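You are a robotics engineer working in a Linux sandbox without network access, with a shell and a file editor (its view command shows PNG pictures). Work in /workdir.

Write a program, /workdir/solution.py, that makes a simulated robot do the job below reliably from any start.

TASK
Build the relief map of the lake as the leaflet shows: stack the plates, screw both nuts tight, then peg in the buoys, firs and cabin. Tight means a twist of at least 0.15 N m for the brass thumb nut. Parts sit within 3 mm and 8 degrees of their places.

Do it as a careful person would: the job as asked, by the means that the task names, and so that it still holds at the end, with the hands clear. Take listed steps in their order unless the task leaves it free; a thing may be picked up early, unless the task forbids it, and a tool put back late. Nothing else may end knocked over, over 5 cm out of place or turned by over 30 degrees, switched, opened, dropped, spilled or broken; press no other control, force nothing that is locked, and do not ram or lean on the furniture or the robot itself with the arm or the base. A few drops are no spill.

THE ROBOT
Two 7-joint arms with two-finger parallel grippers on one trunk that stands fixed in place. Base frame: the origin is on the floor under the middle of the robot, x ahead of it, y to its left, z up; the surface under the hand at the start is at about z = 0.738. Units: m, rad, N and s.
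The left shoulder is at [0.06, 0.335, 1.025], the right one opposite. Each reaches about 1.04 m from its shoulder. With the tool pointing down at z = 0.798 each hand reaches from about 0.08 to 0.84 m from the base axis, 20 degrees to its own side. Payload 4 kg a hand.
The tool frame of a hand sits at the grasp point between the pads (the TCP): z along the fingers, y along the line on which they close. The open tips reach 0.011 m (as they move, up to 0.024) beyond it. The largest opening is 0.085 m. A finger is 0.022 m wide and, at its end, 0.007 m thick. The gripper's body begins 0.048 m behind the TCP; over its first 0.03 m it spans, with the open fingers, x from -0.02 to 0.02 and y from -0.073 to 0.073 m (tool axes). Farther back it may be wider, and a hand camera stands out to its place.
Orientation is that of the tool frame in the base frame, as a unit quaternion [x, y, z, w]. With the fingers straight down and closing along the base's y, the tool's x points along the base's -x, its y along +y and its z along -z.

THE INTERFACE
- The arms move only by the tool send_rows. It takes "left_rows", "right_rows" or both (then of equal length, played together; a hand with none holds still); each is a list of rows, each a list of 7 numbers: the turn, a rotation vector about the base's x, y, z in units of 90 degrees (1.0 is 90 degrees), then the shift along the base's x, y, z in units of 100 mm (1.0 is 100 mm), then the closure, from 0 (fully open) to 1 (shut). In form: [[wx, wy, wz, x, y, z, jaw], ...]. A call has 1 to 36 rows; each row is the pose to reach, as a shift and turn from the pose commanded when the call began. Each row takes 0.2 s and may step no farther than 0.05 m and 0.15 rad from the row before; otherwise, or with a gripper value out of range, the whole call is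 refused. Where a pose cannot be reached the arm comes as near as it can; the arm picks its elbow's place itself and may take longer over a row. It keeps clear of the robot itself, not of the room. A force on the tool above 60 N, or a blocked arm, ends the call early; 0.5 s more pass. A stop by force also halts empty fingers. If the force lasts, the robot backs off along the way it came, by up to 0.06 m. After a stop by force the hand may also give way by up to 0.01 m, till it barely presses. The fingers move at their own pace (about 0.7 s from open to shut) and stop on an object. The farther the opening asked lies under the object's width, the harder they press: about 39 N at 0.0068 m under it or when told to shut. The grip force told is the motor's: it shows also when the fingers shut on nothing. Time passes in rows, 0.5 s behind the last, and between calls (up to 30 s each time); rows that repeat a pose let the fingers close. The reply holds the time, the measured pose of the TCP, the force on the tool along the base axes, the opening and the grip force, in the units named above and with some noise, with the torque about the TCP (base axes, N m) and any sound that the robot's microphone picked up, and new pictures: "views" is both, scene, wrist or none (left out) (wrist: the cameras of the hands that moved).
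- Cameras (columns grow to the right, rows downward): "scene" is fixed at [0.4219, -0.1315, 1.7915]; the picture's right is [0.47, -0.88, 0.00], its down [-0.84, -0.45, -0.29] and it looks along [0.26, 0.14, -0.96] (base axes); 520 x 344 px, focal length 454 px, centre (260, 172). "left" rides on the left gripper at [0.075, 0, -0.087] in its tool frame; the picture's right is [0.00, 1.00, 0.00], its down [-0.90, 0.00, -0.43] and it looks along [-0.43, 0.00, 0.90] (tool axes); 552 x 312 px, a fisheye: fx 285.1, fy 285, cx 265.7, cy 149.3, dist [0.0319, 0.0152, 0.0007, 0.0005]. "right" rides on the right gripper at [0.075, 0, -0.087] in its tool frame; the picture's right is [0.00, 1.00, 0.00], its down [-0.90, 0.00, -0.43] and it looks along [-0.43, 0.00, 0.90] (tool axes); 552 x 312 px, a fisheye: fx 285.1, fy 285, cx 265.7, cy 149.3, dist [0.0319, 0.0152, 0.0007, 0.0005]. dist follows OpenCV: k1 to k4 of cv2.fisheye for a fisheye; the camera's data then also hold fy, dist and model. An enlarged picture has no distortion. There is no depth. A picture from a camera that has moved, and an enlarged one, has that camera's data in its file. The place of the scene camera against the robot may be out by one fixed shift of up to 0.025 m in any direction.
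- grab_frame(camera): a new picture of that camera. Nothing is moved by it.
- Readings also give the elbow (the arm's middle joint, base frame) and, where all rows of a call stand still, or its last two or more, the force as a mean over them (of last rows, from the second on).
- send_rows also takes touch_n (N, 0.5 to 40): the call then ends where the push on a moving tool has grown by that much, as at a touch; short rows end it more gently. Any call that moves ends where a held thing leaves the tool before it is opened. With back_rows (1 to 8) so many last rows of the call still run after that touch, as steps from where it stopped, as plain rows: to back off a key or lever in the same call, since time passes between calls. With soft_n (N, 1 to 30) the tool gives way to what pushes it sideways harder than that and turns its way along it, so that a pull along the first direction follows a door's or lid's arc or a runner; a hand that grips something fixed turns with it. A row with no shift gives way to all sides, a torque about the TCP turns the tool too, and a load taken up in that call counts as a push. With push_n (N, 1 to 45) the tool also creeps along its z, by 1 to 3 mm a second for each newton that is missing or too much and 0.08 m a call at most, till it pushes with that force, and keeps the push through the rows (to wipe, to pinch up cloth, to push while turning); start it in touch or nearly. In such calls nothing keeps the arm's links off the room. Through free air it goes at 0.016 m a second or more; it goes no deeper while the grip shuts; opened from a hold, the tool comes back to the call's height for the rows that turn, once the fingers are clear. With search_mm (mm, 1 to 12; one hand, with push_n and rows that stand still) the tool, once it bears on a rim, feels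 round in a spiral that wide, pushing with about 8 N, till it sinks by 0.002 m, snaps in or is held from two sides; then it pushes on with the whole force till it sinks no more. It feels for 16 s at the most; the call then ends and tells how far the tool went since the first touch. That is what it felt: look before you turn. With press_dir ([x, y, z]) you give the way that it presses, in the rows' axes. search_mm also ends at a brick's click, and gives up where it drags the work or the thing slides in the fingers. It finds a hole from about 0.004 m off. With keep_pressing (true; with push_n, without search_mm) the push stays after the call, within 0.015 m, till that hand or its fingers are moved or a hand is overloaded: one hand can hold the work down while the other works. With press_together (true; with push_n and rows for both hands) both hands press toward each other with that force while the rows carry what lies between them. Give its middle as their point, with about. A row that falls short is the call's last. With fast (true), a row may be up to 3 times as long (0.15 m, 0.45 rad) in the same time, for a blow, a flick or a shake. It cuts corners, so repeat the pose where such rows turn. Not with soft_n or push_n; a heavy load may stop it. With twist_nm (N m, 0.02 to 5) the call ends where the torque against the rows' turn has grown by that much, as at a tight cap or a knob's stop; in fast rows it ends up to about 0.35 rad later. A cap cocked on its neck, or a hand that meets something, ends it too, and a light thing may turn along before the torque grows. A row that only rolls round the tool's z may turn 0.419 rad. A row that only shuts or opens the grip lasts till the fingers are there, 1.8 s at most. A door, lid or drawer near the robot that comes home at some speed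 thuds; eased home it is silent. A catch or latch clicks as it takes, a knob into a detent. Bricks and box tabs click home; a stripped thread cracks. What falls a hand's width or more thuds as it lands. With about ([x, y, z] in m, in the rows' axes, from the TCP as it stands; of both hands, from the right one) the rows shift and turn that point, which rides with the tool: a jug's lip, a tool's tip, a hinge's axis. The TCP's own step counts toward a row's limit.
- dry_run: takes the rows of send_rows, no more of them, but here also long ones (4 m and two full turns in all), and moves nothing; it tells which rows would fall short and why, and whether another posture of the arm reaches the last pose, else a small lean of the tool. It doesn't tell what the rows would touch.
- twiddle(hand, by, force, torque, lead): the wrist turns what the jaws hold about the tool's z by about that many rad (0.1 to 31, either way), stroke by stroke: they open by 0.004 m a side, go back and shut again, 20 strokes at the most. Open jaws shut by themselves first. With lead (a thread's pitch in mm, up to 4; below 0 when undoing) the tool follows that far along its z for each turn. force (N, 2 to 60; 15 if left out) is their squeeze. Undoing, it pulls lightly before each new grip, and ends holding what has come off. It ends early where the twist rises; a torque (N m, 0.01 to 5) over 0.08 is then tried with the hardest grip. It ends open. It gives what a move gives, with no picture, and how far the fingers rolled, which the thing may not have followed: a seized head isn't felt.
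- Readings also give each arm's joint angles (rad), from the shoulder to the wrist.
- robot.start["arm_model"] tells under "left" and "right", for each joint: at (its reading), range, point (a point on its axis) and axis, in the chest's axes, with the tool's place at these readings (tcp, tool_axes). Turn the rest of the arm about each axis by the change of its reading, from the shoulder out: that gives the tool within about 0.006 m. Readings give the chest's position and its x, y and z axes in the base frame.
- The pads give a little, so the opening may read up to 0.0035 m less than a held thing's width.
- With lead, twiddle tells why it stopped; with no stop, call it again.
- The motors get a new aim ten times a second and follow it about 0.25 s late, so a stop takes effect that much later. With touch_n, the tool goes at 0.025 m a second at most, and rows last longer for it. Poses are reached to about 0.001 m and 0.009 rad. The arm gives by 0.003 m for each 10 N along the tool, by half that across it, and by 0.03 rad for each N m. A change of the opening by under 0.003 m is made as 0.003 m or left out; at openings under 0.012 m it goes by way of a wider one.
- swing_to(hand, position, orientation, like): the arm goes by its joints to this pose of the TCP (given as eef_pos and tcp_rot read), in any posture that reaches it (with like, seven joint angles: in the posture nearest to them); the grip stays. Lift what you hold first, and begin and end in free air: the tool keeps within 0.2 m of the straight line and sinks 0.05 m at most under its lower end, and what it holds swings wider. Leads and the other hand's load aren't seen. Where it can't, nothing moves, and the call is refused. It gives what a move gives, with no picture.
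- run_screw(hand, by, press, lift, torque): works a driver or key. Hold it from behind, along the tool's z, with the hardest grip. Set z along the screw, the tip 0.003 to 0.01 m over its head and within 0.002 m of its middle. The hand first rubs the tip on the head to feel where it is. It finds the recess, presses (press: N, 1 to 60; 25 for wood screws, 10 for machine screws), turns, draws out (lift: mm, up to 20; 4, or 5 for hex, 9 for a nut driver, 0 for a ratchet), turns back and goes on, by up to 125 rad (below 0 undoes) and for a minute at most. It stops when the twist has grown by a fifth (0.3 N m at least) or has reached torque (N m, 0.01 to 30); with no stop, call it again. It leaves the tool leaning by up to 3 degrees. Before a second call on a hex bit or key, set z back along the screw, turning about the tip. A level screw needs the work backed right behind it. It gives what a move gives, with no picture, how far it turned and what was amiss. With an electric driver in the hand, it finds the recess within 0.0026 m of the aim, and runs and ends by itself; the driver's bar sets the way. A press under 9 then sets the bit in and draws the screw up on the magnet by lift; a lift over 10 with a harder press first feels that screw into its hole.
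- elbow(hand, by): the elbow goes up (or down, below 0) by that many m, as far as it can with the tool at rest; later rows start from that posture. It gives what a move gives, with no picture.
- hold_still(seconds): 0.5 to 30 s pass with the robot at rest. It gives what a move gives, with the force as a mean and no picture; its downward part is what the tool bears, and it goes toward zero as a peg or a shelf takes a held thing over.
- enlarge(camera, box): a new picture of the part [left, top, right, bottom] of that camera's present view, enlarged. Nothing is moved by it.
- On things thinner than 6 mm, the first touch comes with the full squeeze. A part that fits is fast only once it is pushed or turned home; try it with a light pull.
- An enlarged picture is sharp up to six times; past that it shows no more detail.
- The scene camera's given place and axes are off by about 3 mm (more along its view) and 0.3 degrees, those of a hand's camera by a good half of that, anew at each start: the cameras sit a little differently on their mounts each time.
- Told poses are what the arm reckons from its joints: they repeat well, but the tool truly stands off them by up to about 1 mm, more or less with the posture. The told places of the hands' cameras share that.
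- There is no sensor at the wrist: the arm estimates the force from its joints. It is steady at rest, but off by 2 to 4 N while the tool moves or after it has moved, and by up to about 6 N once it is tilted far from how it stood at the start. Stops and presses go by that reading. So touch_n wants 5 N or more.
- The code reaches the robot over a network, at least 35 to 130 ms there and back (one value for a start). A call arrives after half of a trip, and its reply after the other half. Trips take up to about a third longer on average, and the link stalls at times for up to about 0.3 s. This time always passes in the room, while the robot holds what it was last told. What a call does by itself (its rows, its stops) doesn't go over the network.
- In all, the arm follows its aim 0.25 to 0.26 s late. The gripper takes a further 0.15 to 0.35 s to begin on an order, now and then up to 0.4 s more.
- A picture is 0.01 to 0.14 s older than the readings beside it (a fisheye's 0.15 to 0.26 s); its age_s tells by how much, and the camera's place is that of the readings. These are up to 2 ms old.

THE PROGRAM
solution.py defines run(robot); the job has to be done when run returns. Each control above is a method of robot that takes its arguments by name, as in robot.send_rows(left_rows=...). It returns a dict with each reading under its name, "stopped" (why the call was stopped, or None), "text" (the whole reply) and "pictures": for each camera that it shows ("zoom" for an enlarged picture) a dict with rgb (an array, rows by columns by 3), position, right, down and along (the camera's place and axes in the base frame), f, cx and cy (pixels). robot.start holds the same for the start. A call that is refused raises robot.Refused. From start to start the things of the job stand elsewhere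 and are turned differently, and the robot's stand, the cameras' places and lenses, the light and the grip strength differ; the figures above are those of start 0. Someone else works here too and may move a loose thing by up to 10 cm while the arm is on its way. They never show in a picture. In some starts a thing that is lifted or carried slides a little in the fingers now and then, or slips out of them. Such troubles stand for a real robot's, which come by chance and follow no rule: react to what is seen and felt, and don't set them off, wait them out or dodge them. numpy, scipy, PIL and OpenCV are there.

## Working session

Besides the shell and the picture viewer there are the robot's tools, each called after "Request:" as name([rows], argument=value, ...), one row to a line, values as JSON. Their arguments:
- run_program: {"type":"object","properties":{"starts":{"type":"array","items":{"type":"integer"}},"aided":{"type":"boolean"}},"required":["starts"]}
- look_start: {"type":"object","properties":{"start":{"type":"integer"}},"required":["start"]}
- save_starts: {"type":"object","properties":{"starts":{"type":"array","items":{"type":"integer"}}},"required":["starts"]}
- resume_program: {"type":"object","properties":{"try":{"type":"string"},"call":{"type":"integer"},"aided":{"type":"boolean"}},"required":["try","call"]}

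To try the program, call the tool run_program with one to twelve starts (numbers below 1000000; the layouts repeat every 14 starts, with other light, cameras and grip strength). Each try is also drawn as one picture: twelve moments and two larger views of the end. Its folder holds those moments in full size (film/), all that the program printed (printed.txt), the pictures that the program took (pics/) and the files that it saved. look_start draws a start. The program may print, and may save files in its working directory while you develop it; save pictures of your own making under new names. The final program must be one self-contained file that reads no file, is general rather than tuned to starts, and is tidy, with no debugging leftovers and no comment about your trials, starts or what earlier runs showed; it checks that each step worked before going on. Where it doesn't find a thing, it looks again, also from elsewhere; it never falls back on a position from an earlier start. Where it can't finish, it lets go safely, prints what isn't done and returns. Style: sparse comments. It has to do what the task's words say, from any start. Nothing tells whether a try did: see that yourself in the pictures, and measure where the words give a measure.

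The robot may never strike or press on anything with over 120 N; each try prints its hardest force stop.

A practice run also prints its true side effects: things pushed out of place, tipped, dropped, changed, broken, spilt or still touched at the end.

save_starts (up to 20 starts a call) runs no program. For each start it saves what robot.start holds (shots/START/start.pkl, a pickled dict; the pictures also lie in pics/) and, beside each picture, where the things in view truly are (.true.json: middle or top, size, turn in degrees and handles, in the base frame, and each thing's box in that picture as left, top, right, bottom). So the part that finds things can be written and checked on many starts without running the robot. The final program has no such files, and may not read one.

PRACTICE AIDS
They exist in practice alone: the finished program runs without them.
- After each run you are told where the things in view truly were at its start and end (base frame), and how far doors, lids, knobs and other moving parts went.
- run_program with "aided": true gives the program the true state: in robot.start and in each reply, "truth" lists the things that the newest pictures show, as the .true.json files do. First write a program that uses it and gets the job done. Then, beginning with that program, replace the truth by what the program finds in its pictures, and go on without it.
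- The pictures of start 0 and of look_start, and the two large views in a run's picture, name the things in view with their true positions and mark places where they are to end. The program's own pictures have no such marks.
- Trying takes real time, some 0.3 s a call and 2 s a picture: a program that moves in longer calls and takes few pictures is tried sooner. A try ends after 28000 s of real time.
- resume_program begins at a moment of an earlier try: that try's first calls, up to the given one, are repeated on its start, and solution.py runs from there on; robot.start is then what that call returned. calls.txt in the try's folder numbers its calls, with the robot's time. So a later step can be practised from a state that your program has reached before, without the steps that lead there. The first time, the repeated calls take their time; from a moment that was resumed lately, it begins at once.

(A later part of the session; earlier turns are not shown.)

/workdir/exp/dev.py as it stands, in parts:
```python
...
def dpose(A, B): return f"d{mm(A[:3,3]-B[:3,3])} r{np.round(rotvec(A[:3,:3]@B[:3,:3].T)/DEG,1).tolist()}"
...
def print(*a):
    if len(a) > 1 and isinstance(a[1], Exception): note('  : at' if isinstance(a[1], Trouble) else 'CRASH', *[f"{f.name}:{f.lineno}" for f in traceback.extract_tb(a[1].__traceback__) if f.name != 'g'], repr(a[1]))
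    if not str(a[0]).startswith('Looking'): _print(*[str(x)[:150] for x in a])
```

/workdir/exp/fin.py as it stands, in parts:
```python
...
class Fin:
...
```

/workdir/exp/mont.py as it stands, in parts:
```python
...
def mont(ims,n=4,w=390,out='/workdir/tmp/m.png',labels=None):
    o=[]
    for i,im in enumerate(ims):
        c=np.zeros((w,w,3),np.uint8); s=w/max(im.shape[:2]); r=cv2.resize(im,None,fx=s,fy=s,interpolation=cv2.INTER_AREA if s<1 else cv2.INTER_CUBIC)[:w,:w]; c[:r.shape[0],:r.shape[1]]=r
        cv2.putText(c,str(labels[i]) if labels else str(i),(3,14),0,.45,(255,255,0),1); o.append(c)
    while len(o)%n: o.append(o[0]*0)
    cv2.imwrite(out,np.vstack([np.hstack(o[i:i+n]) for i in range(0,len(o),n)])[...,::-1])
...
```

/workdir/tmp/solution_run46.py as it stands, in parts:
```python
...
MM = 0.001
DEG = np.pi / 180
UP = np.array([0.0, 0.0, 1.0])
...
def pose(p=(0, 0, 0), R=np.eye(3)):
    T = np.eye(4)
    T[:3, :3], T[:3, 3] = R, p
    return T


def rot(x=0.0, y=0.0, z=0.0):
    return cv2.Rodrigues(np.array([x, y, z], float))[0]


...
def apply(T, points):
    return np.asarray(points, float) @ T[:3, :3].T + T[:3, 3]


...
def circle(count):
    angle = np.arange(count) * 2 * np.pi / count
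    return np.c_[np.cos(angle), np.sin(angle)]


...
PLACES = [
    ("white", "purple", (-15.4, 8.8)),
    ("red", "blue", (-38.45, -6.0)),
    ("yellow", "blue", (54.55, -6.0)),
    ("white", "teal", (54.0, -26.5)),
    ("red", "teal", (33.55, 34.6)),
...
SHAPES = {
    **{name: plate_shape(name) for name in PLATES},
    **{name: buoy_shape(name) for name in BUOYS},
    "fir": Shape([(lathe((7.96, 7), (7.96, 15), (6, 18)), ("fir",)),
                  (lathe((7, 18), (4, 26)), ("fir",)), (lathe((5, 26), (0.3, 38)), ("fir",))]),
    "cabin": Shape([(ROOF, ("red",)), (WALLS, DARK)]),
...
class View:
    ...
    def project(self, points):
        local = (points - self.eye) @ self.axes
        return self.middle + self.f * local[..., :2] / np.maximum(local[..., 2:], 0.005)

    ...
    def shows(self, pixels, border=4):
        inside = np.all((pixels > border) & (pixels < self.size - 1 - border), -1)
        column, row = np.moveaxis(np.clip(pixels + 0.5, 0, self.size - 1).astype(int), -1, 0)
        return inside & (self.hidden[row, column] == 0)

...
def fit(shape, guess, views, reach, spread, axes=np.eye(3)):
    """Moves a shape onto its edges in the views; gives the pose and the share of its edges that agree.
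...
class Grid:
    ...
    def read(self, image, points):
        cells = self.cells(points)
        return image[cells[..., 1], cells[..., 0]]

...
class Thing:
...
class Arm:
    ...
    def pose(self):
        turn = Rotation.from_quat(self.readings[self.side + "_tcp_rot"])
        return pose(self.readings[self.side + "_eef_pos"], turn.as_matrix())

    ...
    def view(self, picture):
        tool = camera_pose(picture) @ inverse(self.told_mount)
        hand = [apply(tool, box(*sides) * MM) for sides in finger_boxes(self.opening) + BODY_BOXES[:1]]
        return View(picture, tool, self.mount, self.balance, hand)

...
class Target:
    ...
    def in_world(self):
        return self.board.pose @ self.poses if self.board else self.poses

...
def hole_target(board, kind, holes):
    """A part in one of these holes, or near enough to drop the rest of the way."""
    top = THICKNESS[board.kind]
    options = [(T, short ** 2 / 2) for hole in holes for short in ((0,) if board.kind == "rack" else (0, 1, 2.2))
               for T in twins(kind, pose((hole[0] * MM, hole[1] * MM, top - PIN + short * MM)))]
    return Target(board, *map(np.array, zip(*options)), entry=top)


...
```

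Request:
run_program(starts=[124,125,126,127,128,129,130,131,132,133,134,135])

```text
start 124: the program ran to its end; ended at 2277 s after 1255 calls; force stops 0; side effects: none; picture: runs/046_start124/film.png
truly, at the start (base frame, m): purple contour plate middle [0.716, 0.424, 0.741], turned 8.0 degrees; blue contour plate middle [0.382, -0.028, 0.741], turned -89.0 degrees; teal contour plate middle [0.465, 0.474, 0.741], turned -77.0 degrees; green contour plate middle [0.75, -0.072, 0.741], turned -73.0 degrees; red buoy peg middle [0.469, 0.339, 0.754], turned -7.0 degrees; red buoy peg middle [0.613, 0.292, 0.754], turned 21.0 degrees; yellow buoy peg middle [0.639, 0.472, 0.762], turned 6.0 degrees; yellow buoy peg middle [0.717, -0.17, 0.762], turned 132.0 degrees; white buoy peg middle [0.651, 0.024, 0.754], turned 173.0 degrees; white buoy peg middle [0.69, 0.295, 0.754], turned -83.0 degrees; little fir middle [0.504, 0.381, 0.764], turned 96.0 degrees; little fir middle [0.748, -0.066, 0.756], turned 113.0 degrees; little fir middle [0.751, -0.104, 0.756], turned 105.0 degrees; little cabin middle [0.713, 0.384, 0.758], turned -39.0 degrees; brass thumb nut middle [0.704, -0.304, 0.744], turned 107.0 degrees; brass thumb nut middle [0.623, -0.015, 0.744], turned -166.0 degrees
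truly, at the end (base frame, m): purple contour plate middle [0.723, 0.167, 0.755], turned -89.0 degrees; blue contour plate middle [0.723, 0.167, 0.763], turned -89.0 degrees; teal contour plate middle [0.723, 0.167, 0.771], turned -89.0 degrees; green contour plate middle [0.723, 0.167, 0.779], turned -89.0 degrees; red buoy peg middle [0.716, 0.206, 0.777], turned -65.0 degrees; red buoy peg middle [0.759, 0.134, 0.785], turned 8.0 degrees; yellow buoy peg middle [0.718, 0.112, 0.777], turned 23.0 degrees; yellow buoy peg middle [0.763, 0.203, 0.785], turned 138.0 degrees; white buoy peg middle [0.731, 0.183, 0.769], turned -81.0 degrees; white buoy peg middle [0.698, 0.112, 0.785], turned -158.0 degrees; little fir middle [0.778, 0.256, 0.795], turned 100.0 degrees; little fir middle [0.784, 0.115, 0.795], turned -156.0 degrees; little fir middle [0.698, 0.257, 0.795], turned 135.0 degrees; little cabin middle [0.669, 0.084, 0.789], turned -89.0 degrees; brass thumb nut middle [0.779, 0.083, 0.79], turned -76.0 degrees; brass thumb nut middle [0.666, 0.251, 0.79], turned -48.0 degrees
Looking again, as the left hand did not arrive: stopped in row 11 (left hand): the held thing left the tool; the commanded pose is now the measured one
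Looking again, as the left hand did not arrive: stopped in row 8 (left hand): the held thing left the tool; the commanded pose is now the measured one
Looking again, as the left arm was stopped: stopped in row 7 (left hand): the held thing left the tool; the commanded pose is now the measured one
The map is built.

start 125: the program ran to its end; ended at 2072 s after 1105 calls; force stops 0; side effects: none; picture: runs/046_start125/film.png
truly, at the start (base frame, m): purple contour plate middle [0.767, 0.299, 0.754], turned -85.0 degrees; blue contour plate middle [0.462, -0.214, 0.754], turned -52.0 degrees; teal contour plate middle [0.44, 0.287, 0.754], turned 63.0 degrees; green contour plate middle [0.786, -0.246, 0.754], turned -79.0 degrees; red buoy peg middle [0.408, 0.312, 0.775], turned 145.0 degrees; red buoy peg middle [0.601, -0.154, 0.767], turned -119.0 degrees; yellow buoy peg middle [0.852, -0.04, 0.767], turned 141.0 degrees; yellow buoy peg middle [0.656, 0.177, 0.767], turned -112.0 degrees; white buoy peg middle [0.632, -0.225, 0.767], turned -24.0 degrees; white buoy peg middle [0.698, -0.104, 0.767], turned -89.0 degrees; little fir middle [0.454, 0.345, 0.777], turned 113.0 degrees; little fir middle [0.668, -0.168, 0.769], turned -61.0 degrees; little fir middle [0.511, 0.277, 0.777], turned 138.0 degrees; little cabin middle [0.382, 0.227, 0.771], turned -133.0 degrees; brass thumb nut middle [0.675, -0.453, 0.757], turned -68.0 degrees; brass thumb nut middle [0.663, -0.326, 0.757], turned 172.0 degrees
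truly, at the end (base frame, m): purple contour plate middle [0.725, 0.033, 0.768], turned -89.0 degrees; blue contour plate middle [0.725, 0.033, 0.776], turned -89.0 degrees; teal contour plate middle [0.725, 0.033, 0.784], turned -89.0 degrees; green contour plate middle [0.725, 0.032, 0.792], turned -89.0 degrees; red buoy peg middle [0.76, 0.0, 0.798], turned 148.0 degrees; red buoy peg middle [0.719, 0.071, 0.79], turned -133.0 degrees; yellow buoy peg middle [0.764, 0.07, 0.798], turned 141.0 degrees; yellow buoy peg middle [0.72, -0.022, 0.79], turned -81.0 degrees; white buoy peg middle [0.699, -0.021, 0.798], turned -23.0 degrees; little fir middle [0.781, 0.121, 0.808], turned 101.0 degrees; little fir middle [0.785, -0.02, 0.808], turned -49.0 degrees; little fir middle [0.7, 0.122, 0.808], turned 125.0 degrees; little cabin middle [0.671, -0.05, 0.802], turned -89.0 degrees; brass thumb nut middle [0.669, 0.118, 0.803], turned 96.0 degrees; brass thumb nut middle [0.781, -0.051, 0.803], turned -14.0 degrees
The map is built.

start 126: the program ran to its end; ended at 2377 s after 1243 calls; force stops 0; side effects: none; picture: runs/046_start126/film.png
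truly, at the start (base frame, m): purple contour plate middle [0.766, 0.263, 0.748], turned -93.0 degrees; blue contour plate middle [0.593, -0.233, 0.748], turned -89.0 degrees; teal contour plate middle [0.529, 0.28, 0.748], turned -78.0 degrees; green contour plate middle [0.766, -0.238, 0.748], turned -91.0 degrees; red buoy peg middle [0.827, 0.2, 0.769], turned 18.0 degrees; red buoy peg middle [0.534, -0.228, 0.769], turned 159.0 degrees; yellow buoy peg middle [0.741, -0.25, 0.761], turned -12.0 degrees; yellow buoy peg middle [0.587, -0.306, 0.769], turned 55.0 degrees; white buoy peg middle [0.646, 0.104, 0.761], turned 138.0 degrees; white buoy peg middle [0.608, 0.026, 0.75], turned -106.0 degrees; little fir middle [0.57, 0.324, 0.771], turned -88.0 degrees; little fir middle [0.499, -0.107, 0.763], turned -160.0 degrees; little fir middle [0.674, -0.106, 0.763], turned -1.0 degrees; little cabin middle [0.459, -0.152, 0.757], turned 30.0 degrees; brass thumb nut middle [0.712, -0.397, 0.751], turned -166.0 degrees; brass thumb nut middle [0.642, -0.39, 0.751], turned 160.0 degrees
truly, at the end (base frame, m): purple contour plate middle [0.738, 0.017, 0.762], turned -91.0 degrees; blue contour plate middle [0.738, 0.016, 0.77], turned -91.0 degrees; teal contour plate middle [0.738, 0.017, 0.778], turned -91.0 degrees; green contour plate middle [0.737, 0.017, 0.786], turned -91.0 degrees; red buoy peg middle [0.733, 0.055, 0.784], turned -58.0 degrees; red buoy peg middle [0.772, -0.017, 0.792], turned -172.0 degrees; yellow buoy peg middle [0.778, 0.053, 0.792], turned -14.0 degrees; yellow buoy peg middle [0.732, -0.038, 0.784], turned 98.0 degrees; white buoy peg middle [0.748, 0.032, 0.776], turned 152.0 degrees; white buoy peg middle [0.711,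 -0.037, 0.792], turned -159.0 degrees; little fir middle [0.797, -0.036, 0.802], turned -118.0 degrees; little fir middle [0.795, 0.105, 0.802], turned -131.0 degrees; little fir middle [0.714, 0.108, 0.802], turned -62.0 degrees; little cabin middle [0.682, -0.064, 0.796], turned 90.0 degrees; brass thumb nut middle [0.684, 0.103, 0.797], turned -14.0 degrees; brass thumb nut middle [0.792, -0.068, 0.797], turned -22.0 degrees
Looking again, as the left arm was stopped: stopped in row 6 (left hand): the held thing left the tool; the commanded pose is now the measured one
The map is built.

start 127: the program ran to its end; ended at 2631 s after 1379 calls; force stops 0; side effects: none; picture: runs/046_start127/film.png
truly, at the start (base frame, m): purple contour plate middle [0.773, 0.362, 0.738], turned -94.0 degrees; blue contour plate middle [0.455, -0.16, 0.738], turned 17.0 degrees; teal contour plate middle [0.536, 0.373, 0.738], turned -102.0 degrees; green contour plate middle [0.766, -0.132, 0.738], turned -79.0 degrees; red buoy peg middle [0.827, 0.122, 0.751], turned -87.0 degrees; red buoy peg middle [0.537, 0.364, 0.74], turned -177.0 degrees; yellow buoy peg middle [0.631, 0.316, 0.74], turned -95.0 degrees; yellow buoy peg middle [0.831, -0.205, 0.759], turned -88.0 degrees; white buoy peg middle [0.573, 0.243, 0.74], turned 161.0 degrees; white buoy peg middle [0.581, 0.303, 0.759], turned -172.0 degrees; little fir middle [0.623, 0.109, 0.753], turned -56.0 degrees; little fir middle [0.621, -0.097, 0.753], turned -121.0 degrees; little fir middle [0.633, -0.034, 0.753], turned 80.0 degrees; little cabin middle [0.516, -0.143, 0.755], turned -106.0 degrees; brass thumb nut middle [0.674, -0.325, 0.741], turned -103.0 degrees; brass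 thumb nut middle [0.617, -0.295, 0.741], turned -115.0 degrees
truly, at the end (base frame, m): purple contour plate middle [0.722, 0.117, 0.752], turned -93.0 degrees; blue contour plate middle [0.721, 0.117, 0.76], turned -93.0 degrees; teal contour plate middle [0.721, 0.117, 0.768], turned -93.0 degrees; green contour plate middle [0.721, 0.117, 0.776], turned -93.0 degrees; red buoy peg middle [0.717, 0.156, 0.774], turned -148.0 degrees; red buoy peg middle [0.754, 0.081, 0.782], turned 175.0 degrees; yellow buoy peg middle [0.763, 0.15, 0.782], turned -155.0 degrees; yellow buoy peg middle [0.712, 0.062, 0.774], turned -9.0 degrees; white buoy peg middle [0.692, 0.064, 0.782], turned -134.0 degrees; white buoy peg middle [0.731, 0.132, 0.766], turned -150.0 degrees; little fir middle [0.778, 0.061, 0.792], turned -35.0 degrees; little fir middle [0.702, 0.207, 0.792], turned -80.0 degrees; little fir middle [0.783, 0.201, 0.792], turned 123.0 degrees; little cabin middle [0.662, 0.037, 0.786], turned -93.0 degrees; brass thumb nut middle [0.671, 0.205, 0.787], turned 90.0 degrees; brass thumb nut middle [0.772, 0.029, 0.787], turned 42.0 degrees
Looking again, as the left hand did not arrive: stopped in row 6 (left hand): the held thing left the tool; the commanded pose is now the measured one
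Looking again, as there was no good grip on the white buoy
Looking again, as the right hand did not arrive: stopped in row 15 (right hand): the held thing left the tool; the commanded pose is now the measured one
Looking again, as the right hand did not arrive: stopped in row 21 (right hand): the held thing left the tool; the commanded pose is now the measured one
The map is built.

start 128: the program ran to its end; ended at 2577 s after 1306 calls; force stops 0; side effects: none; picture: runs/046_start128/film.png
truly, at the start (base frame, m): purple contour plate middle [0.765, 0.38, 0.753], turned -93.0 degrees; blue contour plate middle [0.558, -0.143, 0.753], turned -62.0 degrees; teal contour plate middle [0.456, 0.39, 0.753], turned -111.0 degrees; green contour plate middle [0.762, -0.124, 0.753], turned -92.0 degrees; red buoy peg middle [0.708, 0.458, 0.774], turned 108.0 degrees; red buoy peg middle [0.616, -0.222, 0.774], turned 72.0 degrees; yellow buoy peg middle [0.77, -0.047, 0.774], turned 61.0 degrees; yellow buoy peg middle [0.624, 0.058, 0.766], turned 148.0 degrees; white buoy peg middle [0.667, 0.261, 0.766], turned -52.0 degrees; white buoy peg middle [0.934, 0.406, 0.766], turned -50.0 degrees; little fir middle [0.672, -0.147, 0.757], turned -55.0 degrees; little fir middle [0.515, 0.033, 0.775], turned -50.0 degrees; little fir middle [0.614, 0.387, 0.768], turned -126.0 degrees; little cabin middle [0.709, 0.343, 0.771], turned -6.0 degrees; brass thumb nut middle [0.668, -0.303, 0.756], turned -89.0 degrees; brass thumb nut middle [0.453, -0.309, 0.756], turned 44.0 degrees
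truly, at the end (base frame, m): purple contour plate middle [0.728, 0.107, 0.767], turned -92.0 degrees; blue contour plate middle [0.727, 0.107, 0.775], turned -92.0 degrees; teal contour plate middle [0.728, 0.106, 0.783], turned -91.0 degrees; green contour plate middle [0.727, 0.107, 0.791], turned -92.0 degrees; red buoy peg middle [0.722, 0.146, 0.789], turned 26.0 degrees; red buoy peg middle [0.762, 0.072, 0.797], turned 68.0 degrees; yellow buoy peg middle [0.72, 0.052, 0.789], turned 144.0 degrees; yellow buoy peg middle [0.768, 0.141, 0.797], turned -169.0 degrees; white buoy peg middle [0.737, 0.122, 0.781], turned -24.0 degrees; white buoy peg middle [0.7, 0.053, 0.797], turned -52.0 degrees; little fir middle [0.705, 0.198, 0.807], turned 18.0 degrees; little fir middle [0.785, 0.053, 0.807], turned -111.0 degrees; little fir middle [0.786, 0.194, 0.807], turned -143.0 degrees; little cabin middle [0.669, 0.027, 0.802], turned -92.0 degrees; brass thumb nut middle [0.78, 0.02, 0.802], turned 65.0 degrees; brass thumb nut middle [0.675, 0.193, 0.802], turned 164.0 degrees
Looking again, as the teal board is not where it was
Looking again, as there was no good grip on the fir
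The map is built.

start 129: the program ran to its end; ended at 2142 s after 1156 calls; force stops 0; side effects: none; picture: runs/046_start129/film.png
truly, at the start (base frame, m): purple contour plate middle [0.803, 0.321, 0.748], turned -110.0 degrees; blue contour plate middle [0.529, -0.215, 0.748], turned -90.0 degrees; teal contour plate middle [0.612, 0.286, 0.748], turned -93.0 degrees; green contour plate middle [0.739, -0.197, 0.748], turned -96.0 degrees; red buoy peg middle [0.46, -0.202, 0.769], turned -173.0 degrees; red buoy peg middle [0.628, -0.133, 0.761], turned -177.0 degrees; yellow buoy peg middle [0.607, 0.267, 0.761], turned 115.0 degrees; yellow buoy peg middle [0.747, 0.316, 0.769], turned 170.0 degrees; white buoy peg middle [0.707, -0.1, 0.769], turned 83.0 degrees; white buoy peg middle [0.712, 0.273, 0.769], turned 126.0 degrees; little fir middle [0.44, 0.207, 0.763], turned 7.0 degrees; little fir middle [0.488, 0.091, 0.763], turned 61.0 degrees; little fir middle [0.475, 0.138, 0.763], turned -10.0 degrees; little cabin middle [0.445, -0.045, 0.757], turned 41.0 degrees; brass thumb nut middle [0.69, -0.385, 0.751], turned 129.0 degrees; brass thumb nut middle [0.57, -0.35, 0.751], turned 92.0 degrees
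truly, at the end (base frame, m): purple contour plate middle [0.747, 0.039, 0.762], turned -94.0 degrees; blue contour plate middle [0.747, 0.039, 0.77], turned -94.0 degrees; teal contour plate middle [0.747, 0.039, 0.778], turned -95.0 degrees; green contour plate middle [0.747, 0.039, 0.786], turned -95.0 degrees; red buoy peg middle [0.779, 0.002, 0.792], turned 179.0 degrees; red buoy peg middle [0.744, 0.077, 0.784], turned 162.0 degrees; yellow buoy peg middle [0.789, 0.071, 0.792], turned 112.0 degrees; yellow buoy peg middle [0.736, -0.016, 0.784], turned 132.0 degrees; white buoy peg middle [0.757, 0.053, 0.776], turned 74.0 degrees; white buoy peg middle [0.716, -0.013, 0.792], turned 73.0 degrees; little fir middle [0.811, 0.121, 0.802], turned 46.0 degrees; little fir middle [0.73, 0.13, 0.802], turned 87.0 degrees; little fir middle [0.803, -0.019, 0.802], turned -29.0 degrees; little cabin middle [0.685, -0.038, 0.796], turned 85.0 degrees; brass thumb nut middle [0.795, -0.051, 0.797], turned -100.0 degrees; brass thumb nut middle [0.699, 0.127, 0.797], turned -173.0 degrees
Looking again, as the left hand did not arrive: something holds it back
Looking again, as the left hand did not arrive: something holds it back
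The map is built.

start 130: the program ran to its end; ended at 2315 s after 1295 calls; force stops 0; side effects: none; picture: runs/046_start130/film.png
truly, at the start (base frame, m): purple contour plate middle [0.734, 0.444, 0.739], turned -84.0 degrees; blue contour plate middle [0.473, -0.063, 0.739], turned -126.0 degrees; teal contour plate middle [0.505, 0.508, 0.739], turned -44.0 degrees; green contour plate middle [0.732, -0.077, 0.739], turned -81.0 degrees; red buoy peg middle [0.754, 0.373, 0.761], turned -109.0 degrees; red buoy peg middle [0.794, 0.394, 0.761], turned -23.0 degrees; yellow buoy peg middle [0.463, 0.453, 0.761], turned -94.0 degrees; yellow buoy peg middle [0.485, 0.139, 0.753], turned -176.0 degrees; white buoy peg middle [0.431, 0.079, 0.753], turned -151.0 degrees; white buoy peg middle [0.535, 0.418, 0.761], turned -172.0 degrees; little fir middle [0.458, -0.103, 0.763], turned -32.0 degrees; little fir middle [0.766, 0.074, 0.755], turned -93.0 degrees; little fir middle [0.655, -0.215, 0.755], turned -158.0 degrees; little cabin middle [0.425, 0.236, 0.749], turned 149.0 degrees; brass thumb nut middle [0.823, -0.227, 0.742], turned 133.0 degrees; brass thumb nut middle [0.754, -0.225, 0.742], turned 91.0 degrees
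truly, at the end (base frame, m): purple contour plate middle [0.725, 0.215, 0.753], turned -86.0 degrees; blue contour plate middle [0.725, 0.216, 0.761], turned -86.0 degrees; teal contour plate middle [0.725, 0.216, 0.769], turned -86.0 degrees; green contour plate middle [0.726, 0.216, 0.777], turned -86.0 degrees; red buoy peg middle [0.762, 0.184, 0.783], turned -128.0 degrees; red buoy peg middle [0.716, 0.255, 0.775], turned -75.0 degrees; yellow buoy peg middle [0.763, 0.254, 0.783], turned -122.0 degrees; yellow buoy peg middle [0.723, 0.161, 0.775], turned -99.0 degrees; white buoy peg middle [0.703, 0.16, 0.783], turned -131.0 degrees; white buoy peg middle [0.734, 0.231, 0.767], turned -119.0 degrees; little fir middle [0.789, 0.167, 0.793], turned 63.0 degrees; little fir middle [0.777, 0.307, 0.793], turned -109.0 degrees; little cabin middle [0.676, 0.13, 0.788], turned 94.0 degrees; brass thumb nut middle [0.786, 0.135, 0.788], turned -68.0 degrees; brass thumb nut middle [0.665, 0.297, 0.788], turned -138.0 degrees; peg board middle [0.562, 0.202, 0.742], turned -85.0 degrees
Looking again, as the left hand did not arrive: stopped in row 4 (left hand): the held thing left the tool; the commanded pose is now the measured one
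Looking again, as the left arm was stopped: stopped in row 7 (left hand): the held thing left the tool; the commanded pose is now the measured one
Looking again, as the nut has slipped
The map is built.

start 131: the program ran to its end; ended at 2548 s after 1317 calls; force stops 0; side effects: none; picture: runs/046_start131/film.png
truly, at the start (base frame, m): purple contour plate middle [0.75, 0.365, 0.746], turned -93.0 degrees; blue contour plate middle [0.527, -0.169, 0.746], turned -63.0 degrees; teal contour plate middle [0.527, 0.376, 0.746], turned 90.0 degrees; green contour plate middle [0.723, -0.135, 0.746], turned -92.0 degrees; red buoy peg middle [0.539, 0.226, 0.76], turned -149.0 degrees; red buoy peg middle [0.648, 0.356, 0.76], turned 106.0 degrees; yellow buoy peg middle [0.493, -0.139, 0.768], turned 57.0 degrees; yellow buoy peg middle [0.795, -0.062, 0.768], turned -50.0 degrees; white buoy peg middle [0.834, -0.067, 0.76], turned -160.0 degrees; white buoy peg middle [0.727, -0.035, 0.768], turned -7.0 degrees; little fir middle [0.64, 0.463, 0.762], turned 128.0 degrees; little fir middle [0.511, -0.218, 0.77], turned -15.0 degrees; little fir middle [0.711, 0.372, 0.77], turned 137.0 degrees; little cabin middle [0.72, 0.31, 0.764], turned -123.0 degrees; brass thumb nut middle [0.758, -0.3, 0.749], turned 140.0 degrees; brass thumb nut middle [0.558, -0.327, 0.749], turned -85.0 degrees
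truly, at the end (base frame, m): purple contour plate middle [0.715, 0.09, 0.76], turned -90.0 degrees; blue contour plate middle [0.715, 0.09, 0.768], turned -90.0 degrees; teal contour plate middle [0.715, 0.09, 0.776], turned -90.0 degrees; green contour plate middle [0.715, 0.09, 0.784], turned -90.0 degrees; red buoy peg middle [0.75, 0.056, 0.79], turned -164.0 degrees; red buoy peg middle [0.708, 0.129, 0.782], turned 46.0 degrees; yellow buoy peg middle [0.71, 0.035, 0.782], turned 135.0 degrees; yellow buoy peg middle [0.755, 0.126, 0.79], turned -3.0 degrees; white buoy peg middle [0.724, 0.106, 0.774], turned -175.0 degrees; white buoy peg middle [0.689, 0.036, 0.79], turned -6.0 degrees; little fir middle [0.692, 0.18, 0.8], turned 98.0 degrees; little fir middle [0.776, 0.037, 0.8], turned -14.0 degrees; little fir middle [0.773, 0.178, 0.8], turned 124.0 degrees; little cabin middle [0.661, 0.009, 0.795], turned -90.0 degrees; brass thumb nut middle [0.77, 0.006, 0.795], turned -83.0 degrees; brass thumb nut middle [0.66, 0.175, 0.795], turned 87.0 degrees
The map is built.

start 132: the program ran to its end; ended at 2095 s after 1115 calls; force stops 0; side effects: none; picture: runs/046_start132/film.png
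truly, at the start (base frame, m): purple contour plate middle [0.773, 0.389, 0.749], turned -87.0 degrees; blue contour plate middle [0.565, -0.111, 0.749], turned -89.0 degrees; teal contour plate middle [0.556, 0.382, 0.749], turned -87.0 degrees; green contour plate middle [0.735, -0.117, 0.749], turned -87.0 degrees; red buoy peg middle [0.601, 0.473, 0.77], turned 18.0 degrees; red buoy peg middle [0.766, 0.257, 0.762], turned -115.0 degrees; yellow buoy peg middle [0.74, 0.006, 0.762], turned -58.0 degrees; yellow buoy peg middle [0.393, 0.254, 0.762], turned 37.0 degrees; white buoy peg middle [0.709, -0.292, 0.762], turned -178.0 degrees; white buoy peg middle [0.662, 0.418, 0.762], turned 147.0 degrees; little fir middle [0.82, 0.033, 0.764], turned -69.0 degrees; little fir middle [0.455, -0.201, 0.752], turned 116.0 degrees; little fir middle [0.623, -0.244, 0.764], turned 88.0 degrees; little cabin middle [0.751, 0.47, 0.767], turned 166.0 degrees; brass thumb nut middle [0.845, -0.176, 0.752], turned 101.0 degrees; brass thumb nut middle [0.712, -0.334, 0.752], turned 112.0 degrees
truly, at the end (base frame, m): purple contour plate middle [0.714, 0.125, 0.763], turned -89.0 degrees; blue contour plate middle [0.713, 0.125, 0.771], turned -89.0 degrees; teal contour plate middle [0.713, 0.125, 0.779], turned -89.0 degrees; green contour plate middle [0.714, 0.124, 0.787], turned -89.0 degrees; red buoy peg middle [0.706, 0.164, 0.785], turned -52.0 degrees; red buoy peg middle [0.749, 0.093, 0.793], turned -144.0 degrees; yellow buoy peg middle [0.753, 0.162, 0.793], turned -132.0 degrees; yellow buoy peg middle [0.709, 0.07, 0.785], turned 68.0 degrees; white buoy peg middle [0.688, 0.07, 0.793], turned -114.0 degrees; white buoy peg middle [0.723, 0.141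, 0.777], turned 163.0 degrees; little fir middle [0.769, 0.213, 0.803], turned -68.0 degrees; little fir middle [0.688, 0.213, 0.803], turned -166.0 degrees; little fir middle [0.775, 0.072, 0.803], turned 74.0 degrees; little cabin middle [0.661, 0.041, 0.798], turned 91.0 degrees; brass thumb nut middle [0.656, 0.208, 0.798], turned -135.0 degrees; brass thumb nut middle [0.77, 0.041, 0.798], turned -100.0 degrees
Looking again, as the right hand did not arrive: stopped in row 13 (right hand): the held thing left the tool; the commanded pose is now the measured one
The map is built.

start 133: the program ran to its end; ended at 2591 s after 1382 calls; force stops 0; side effects: none; picture: runs/046_start133/film.png
truly, at the start (base frame, m): purple contour plate middle [0.763, 0.337, 0.749], turned -87.0 degrees; blue contour plate middle [0.569, -0.178, 0.749], turned -88.0 degrees; teal contour plate middle [0.597, 0.315, 0.749], turned -86.0 degrees; green contour plate middle [0.76, -0.185, 0.749], turned -87.0 degrees; red buoy peg middle [0.607, -0.159, 0.77], turned 41.0 degrees; red buoy peg middle [0.597, 0.3, 0.762], turned -143.0 degrees; yellow buoy peg middle [0.504, 0.166, 0.762], turned -7.0 degrees; white buoy peg middle [0.662, 0.084, 0.762], turned 34.0 degrees; white buoy peg middle [0.547, -0.119, 0.77], turned -15.0 degrees; little fir middle [0.821, 0.278, 0.772], turned -11.0 degrees; little fir middle [0.452, -0.133, 0.764], turned -1.0 degrees; little fir middle [0.419, 0.041, 0.764], turned -46.0 degrees; little cabin middle [0.509, 0.124, 0.759], turned -163.0 degrees; brass thumb nut middle [0.882, -0.229, 0.752], turned 104.0 degrees; brass thumb nut middle [0.62, -0.316, 0.752], turned -17.0 degrees; peg board middle [0.592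, 0.07, 0.752], turned -88.0 degrees
truly, at the end (base frame, m): purple contour plate middle [0.758, 0.076, 0.763], turned -88.0 degrees; blue contour plate middle [0.757, 0.076, 0.771], turned -88.0 degrees; teal contour plate middle [0.758, 0.076, 0.779], turned -88.0 degrees; green contour plate middle [0.758, 0.076, 0.787], turned -89.0 degrees; red buoy peg middle [0.794, 0.043, 0.793], turned -7.0 degrees; red buoy peg middle [0.75, 0.114, 0.785], turned 169.0 degrees; yellow buoy peg middle [0.797, 0.113, 0.793], turned 11.0 degrees; white buoy peg middle [0.767, 0.091, 0.777], turned 51.0 degrees; white buoy peg middle [0.733, 0.021, 0.793], turned 33.0 degrees; little fir middle [0.82, 0.024, 0.803], turned -52.0 degrees; little fir middle [0.813, 0.165, 0.803], turned 31.0 degrees; little fir middle [0.732, 0.165, 0.803], turned -45.0 degrees; little cabin middle [0.705, -0.007, 0.798], turned 91.0 degrees; brass thumb nut middle [0.7, 0.16, 0.798], turned -117.0 degrees; brass thumb nut middle [0.815, -0.007, 0.798], turned 128.0 degrees
Looking again, as the right hand did not arrive: stopped in row 7 (right hand): the held thing left the tool; the commanded pose is now the measured one
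Looking again, as the left arm was stopped: stopped in row 5 (left hand): the held thing left the tool; the commanded pose is now the measured one
Looking again, as the left hand did not arrive: stopped in row 9 (left hand): the held thing left the tool; the commanded pose is now the measured one
Looking again, as the left hand did not arrive: stopped in row 6 (left hand): the held thing left the tool; the commanded pose is now the measured one
Looking again, as there was no good grip on the fir
Looking again, as the right hand did not arrive: out of reach
The map is built.

start 134: the program ran to its end; ended at 2123 s after 1117 calls; force stops 0; side effects: none; picture: runs/046_start134/film.png
truly, at the start (base frame, m): purple contour plate middle [0.761, 0.3, 0.74], turned -95.0 degrees; blue contour plate middle [0.558, -0.206, 0.74], turned 81.0 degrees; teal contour plate middle [0.499, 0.335, 0.74], turned -151.0 degrees; green contour plate middle [0.743, -0.207, 0.74], turned -88.0 degrees; red buoy peg middle [0.812, 0.284, 0.761], turned -107.0 degrees; red buoy peg middle [0.69, 0.175, 0.753], turned 9.0 degrees; yellow buoy peg middle [0.822, 0.227, 0.761], turned -146.0 degrees; yellow buoy peg middle [0.584, 0.189, 0.753], turned 55.0 degrees; white buoy peg middle [0.755, -0.207, 0.753], turned 125.0 degrees; white buoy peg middle [0.469, 0.195, 0.753], turned -18.0 degrees; little fir middle [0.593, -0.077, 0.755], turned -17.0 degrees; little fir middle [0.598, -0.19, 0.763], turned 120.0 degrees; little fir middle [0.666, 0.284, 0.755], turned -104.0 degrees; little cabin middle [0.398, -0.04, 0.75], turned 92.0 degrees; brass thumb nut middle [0.612, -0.344, 0.743], turned -110.0 degrees; brass thumb nut middle [0.685, -0.404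, 0.743], turned -119.0 degrees
truly, at the end (base frame, m): purple contour plate middle [0.717, 0.036, 0.754], turned -93.0 degrees; blue contour plate middle [0.717, 0.036, 0.762], turned -93.0 degrees; teal contour plate middle [0.717, 0.036, 0.77], turned -93.0 degrees; green contour plate middle [0.717, 0.036, 0.778], turned -93.0 degrees; red buoy peg middle [0.713, 0.075, 0.776], turned -172.0 degrees; red buoy peg middle [0.75, 0.001, 0.784], turned 22.0 degrees; yellow buoy peg middle [0.708, -0.018, 0.776], turned -166.0 degrees; yellow buoy peg middle [0.759, 0.071, 0.784], turned 67.0 degrees; white buoy peg middle [0.688, -0.017, 0.784], turned 122.0 degrees; white buoy peg middle [0.726, 0.051, 0.768], turned 23.0 degrees; little fir middle [0.698, 0.127, 0.794], turned 66.0 degrees; little fir middle [0.774, -0.021, 0.794], turned 130.0 degrees; little fir middle [0.779, 0.121, 0.794], turned -123.0 degrees; little cabin middle [0.658, -0.043, 0.789], turned 87.0 degrees; brass thumb nut middle [0.769, -0.052, 0.789], turned 9.0 degrees; brass thumb nut middle [0.667, 0.123, 0.789], turned 54.0 degrees
Looking again, as the right arm was stopped: stopped in row 6 (right hand): the held thing left the tool; the commanded pose is now the measured one
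The map is built.

start 135: the program ran to its end; ended at 2083 s after 1119 calls; force stops 0; side effects: none; picture: runs/046_start135/film.png
truly, at the start (base frame, m): purple contour plate middle [0.75, 0.392, 0.743], turned -88.0 degrees; blue contour plate middle [0.568, -0.187, 0.743], turned -103.0 degrees; teal contour plate middle [0.479, 0.311, 0.743], turned -169.0 degrees; green contour plate middle [0.76, -0.122, 0.743], turned -88.0 degrees; red buoy peg middle [0.577, -0.138, 0.764], turned -105.0 degrees; red buoy peg middle [0.634, 0.049, 0.756], turned 172.0 degrees; yellow buoy peg middle [0.445, 0.149, 0.756], turned -25.0 degrees; yellow buoy peg middle [0.695, 0.297, 0.764], turned 14.0 degrees; white buoy peg middle [0.609, -0.187, 0.764], turned -79.0 degrees; white buoy peg middle [0.519, 0.378, 0.764], turned 157.0 degrees; little fir middle [0.538, 0.307, 0.766], turned 120.0 degrees; little fir middle [0.498, 0.175, 0.758], turned 20.0 degrees; little fir middle [0.753, -0.086, 0.758], turned 46.0 degrees; little cabin middle [0.56, -0.038, 0.752], turned 174.0 degrees; brass thumb nut middle [0.814, -0.258, 0.746], turned 122.0 degrees; brass thumb nut middle [0.506, -0.348, 0.746], turned -33.0 degrees
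truly, at the end (base frame, m): purple contour plate middle [0.737, 0.104, 0.757], turned -91.0 degrees; blue contour plate middle [0.737, 0.104, 0.765], turned -91.0 degrees; teal contour plate middle [0.737, 0.103, 0.773], turned -91.0 degrees; green contour plate middle [0.737, 0.103, 0.781], turned -91.0 degrees; red buoy peg middle [0.731, 0.142, 0.779], turned -121.0 degrees; red buoy peg middle [0.771, 0.069, 0.787], turned 154.0 degrees; yellow buoy peg middle [0.777, 0.139, 0.787], turned -41.0 degrees; yellow buoy peg middle [0.729, 0.049, 0.779], turned 42.0 degrees; white buoy peg middle [0.709, 0.05, 0.787], turned -35.0 degrees; white buoy peg middle [0.746, 0.119, 0.771], turned 95.0 degrees; little fir middle [0.796, 0.049, 0.797], turned 88.0 degrees; little fir middle [0.715, 0.194, 0.797], turned 18.0 degrees; little fir middle [0.796, 0.191, 0.797], turned 61.0 degrees; little cabin middle [0.681, 0.022, 0.791], turned -92.0 degrees; brass thumb nut middle [0.79, 0.018, 0.792], turned -67.0 degrees; brass thumb nut middle [0.683, 0.19, 0.792], turned 105.0 degrees
The map is built.
```

```bash
cd /workdir; cmp solution.py tmp/solution_run46.py; ls runs/046_start125 | head; cat runs/046_start*/printed.txt | grep -c "left the tool"; grep -l "left the tool\|slipped" runs/046_start*/printed.txt | wc -l; cat > tmp/l.py <<'E'
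exec(open('/workdir/exp/fin.py').read())
ims=[];lab=[]
for r,G,yaw,pl in (('46/125',[725,33,768],-89,0),('46/130',[726,216,777],-86,8),('46/133',[757,76,771],-88,2)):
    F=Fin(r); kind,plate,hole=PLACES[pl]; T=pose(np.array(G)*MM-4*MM*UP,rot(z=yaw*DEG))
    seat=hole_target(Thing(plate,T),kind,[hole]).in_world()[0]; part=Thing(kind,seat)
    V=[v for v in (F.view(i) for i in F.surveys[-1]) if v.shows(v.project(part.centre),25)]
    S,q=fit(SHAPES[kind],seat,V,3*MM,[2*MM]*3+[3*DEG]*3)
    print(r,kind,len(V),'views',dpose(S,seat),f'q{q:.2f}')
    C=apply(T,[0,0,.01])
    for v in sorted(V,key=lambda v:np.linalg.norm(v.project(C)-276))[:2]:
        I=np.ascontiguousarray(v.rgb.astype('u1')); cv2.circle(I,tuple(np.int32(v.project(part.centre))),26,(255,0,255),1)
        ims.append(cv2.getRectSubPix(I,(380,380),tuple(np.clip(v.project(C),190,362)))); lab.append(r+' '+kind)
mont(ims[::2]+ims[1::2],3,430,labels=lab[::2]+lab[1::2])
E
python3 tmp/l.py
```

```text
calls.txt
film
film.png
pics
printed.txt
solution.py
15
7
46/125 white 3 views d[-0.7, -0.4, 1.2] r[-0.2, 0.2, -0.1] q0.59
46/130 fir 1 views d[-0.2, -2.3, 0.6] r[-2.1, 1.7, -0.1] q0.98
46/133 yellow 3 views d[-1.3, -1.0, 1.7] r[-0.7, 0.1, -0.1] q0.78
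```

View /workdir/tmp/m.png

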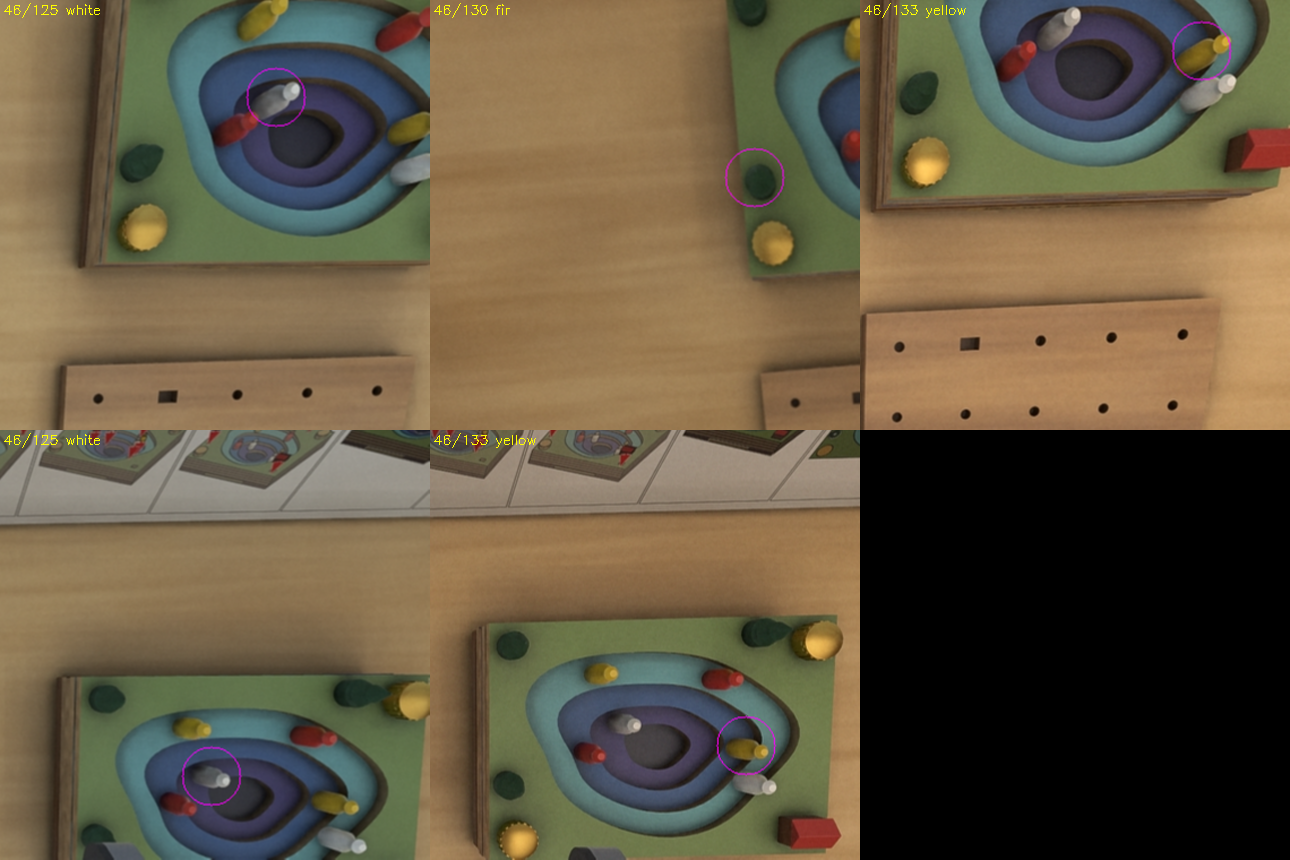

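```bash
cd /workdir && cmp solution.py tmp/solution_run46.py && echo identical && python3 -c "import ast;ast.parse(open('solution.py').read());print('parses')" && wc -l solution.py && grep -nE "open\(|pickle|imwrite|imread|\.save\(|truth|np\.load" solution.py | head
```

```text
identical
parses
2293 solution.py
```

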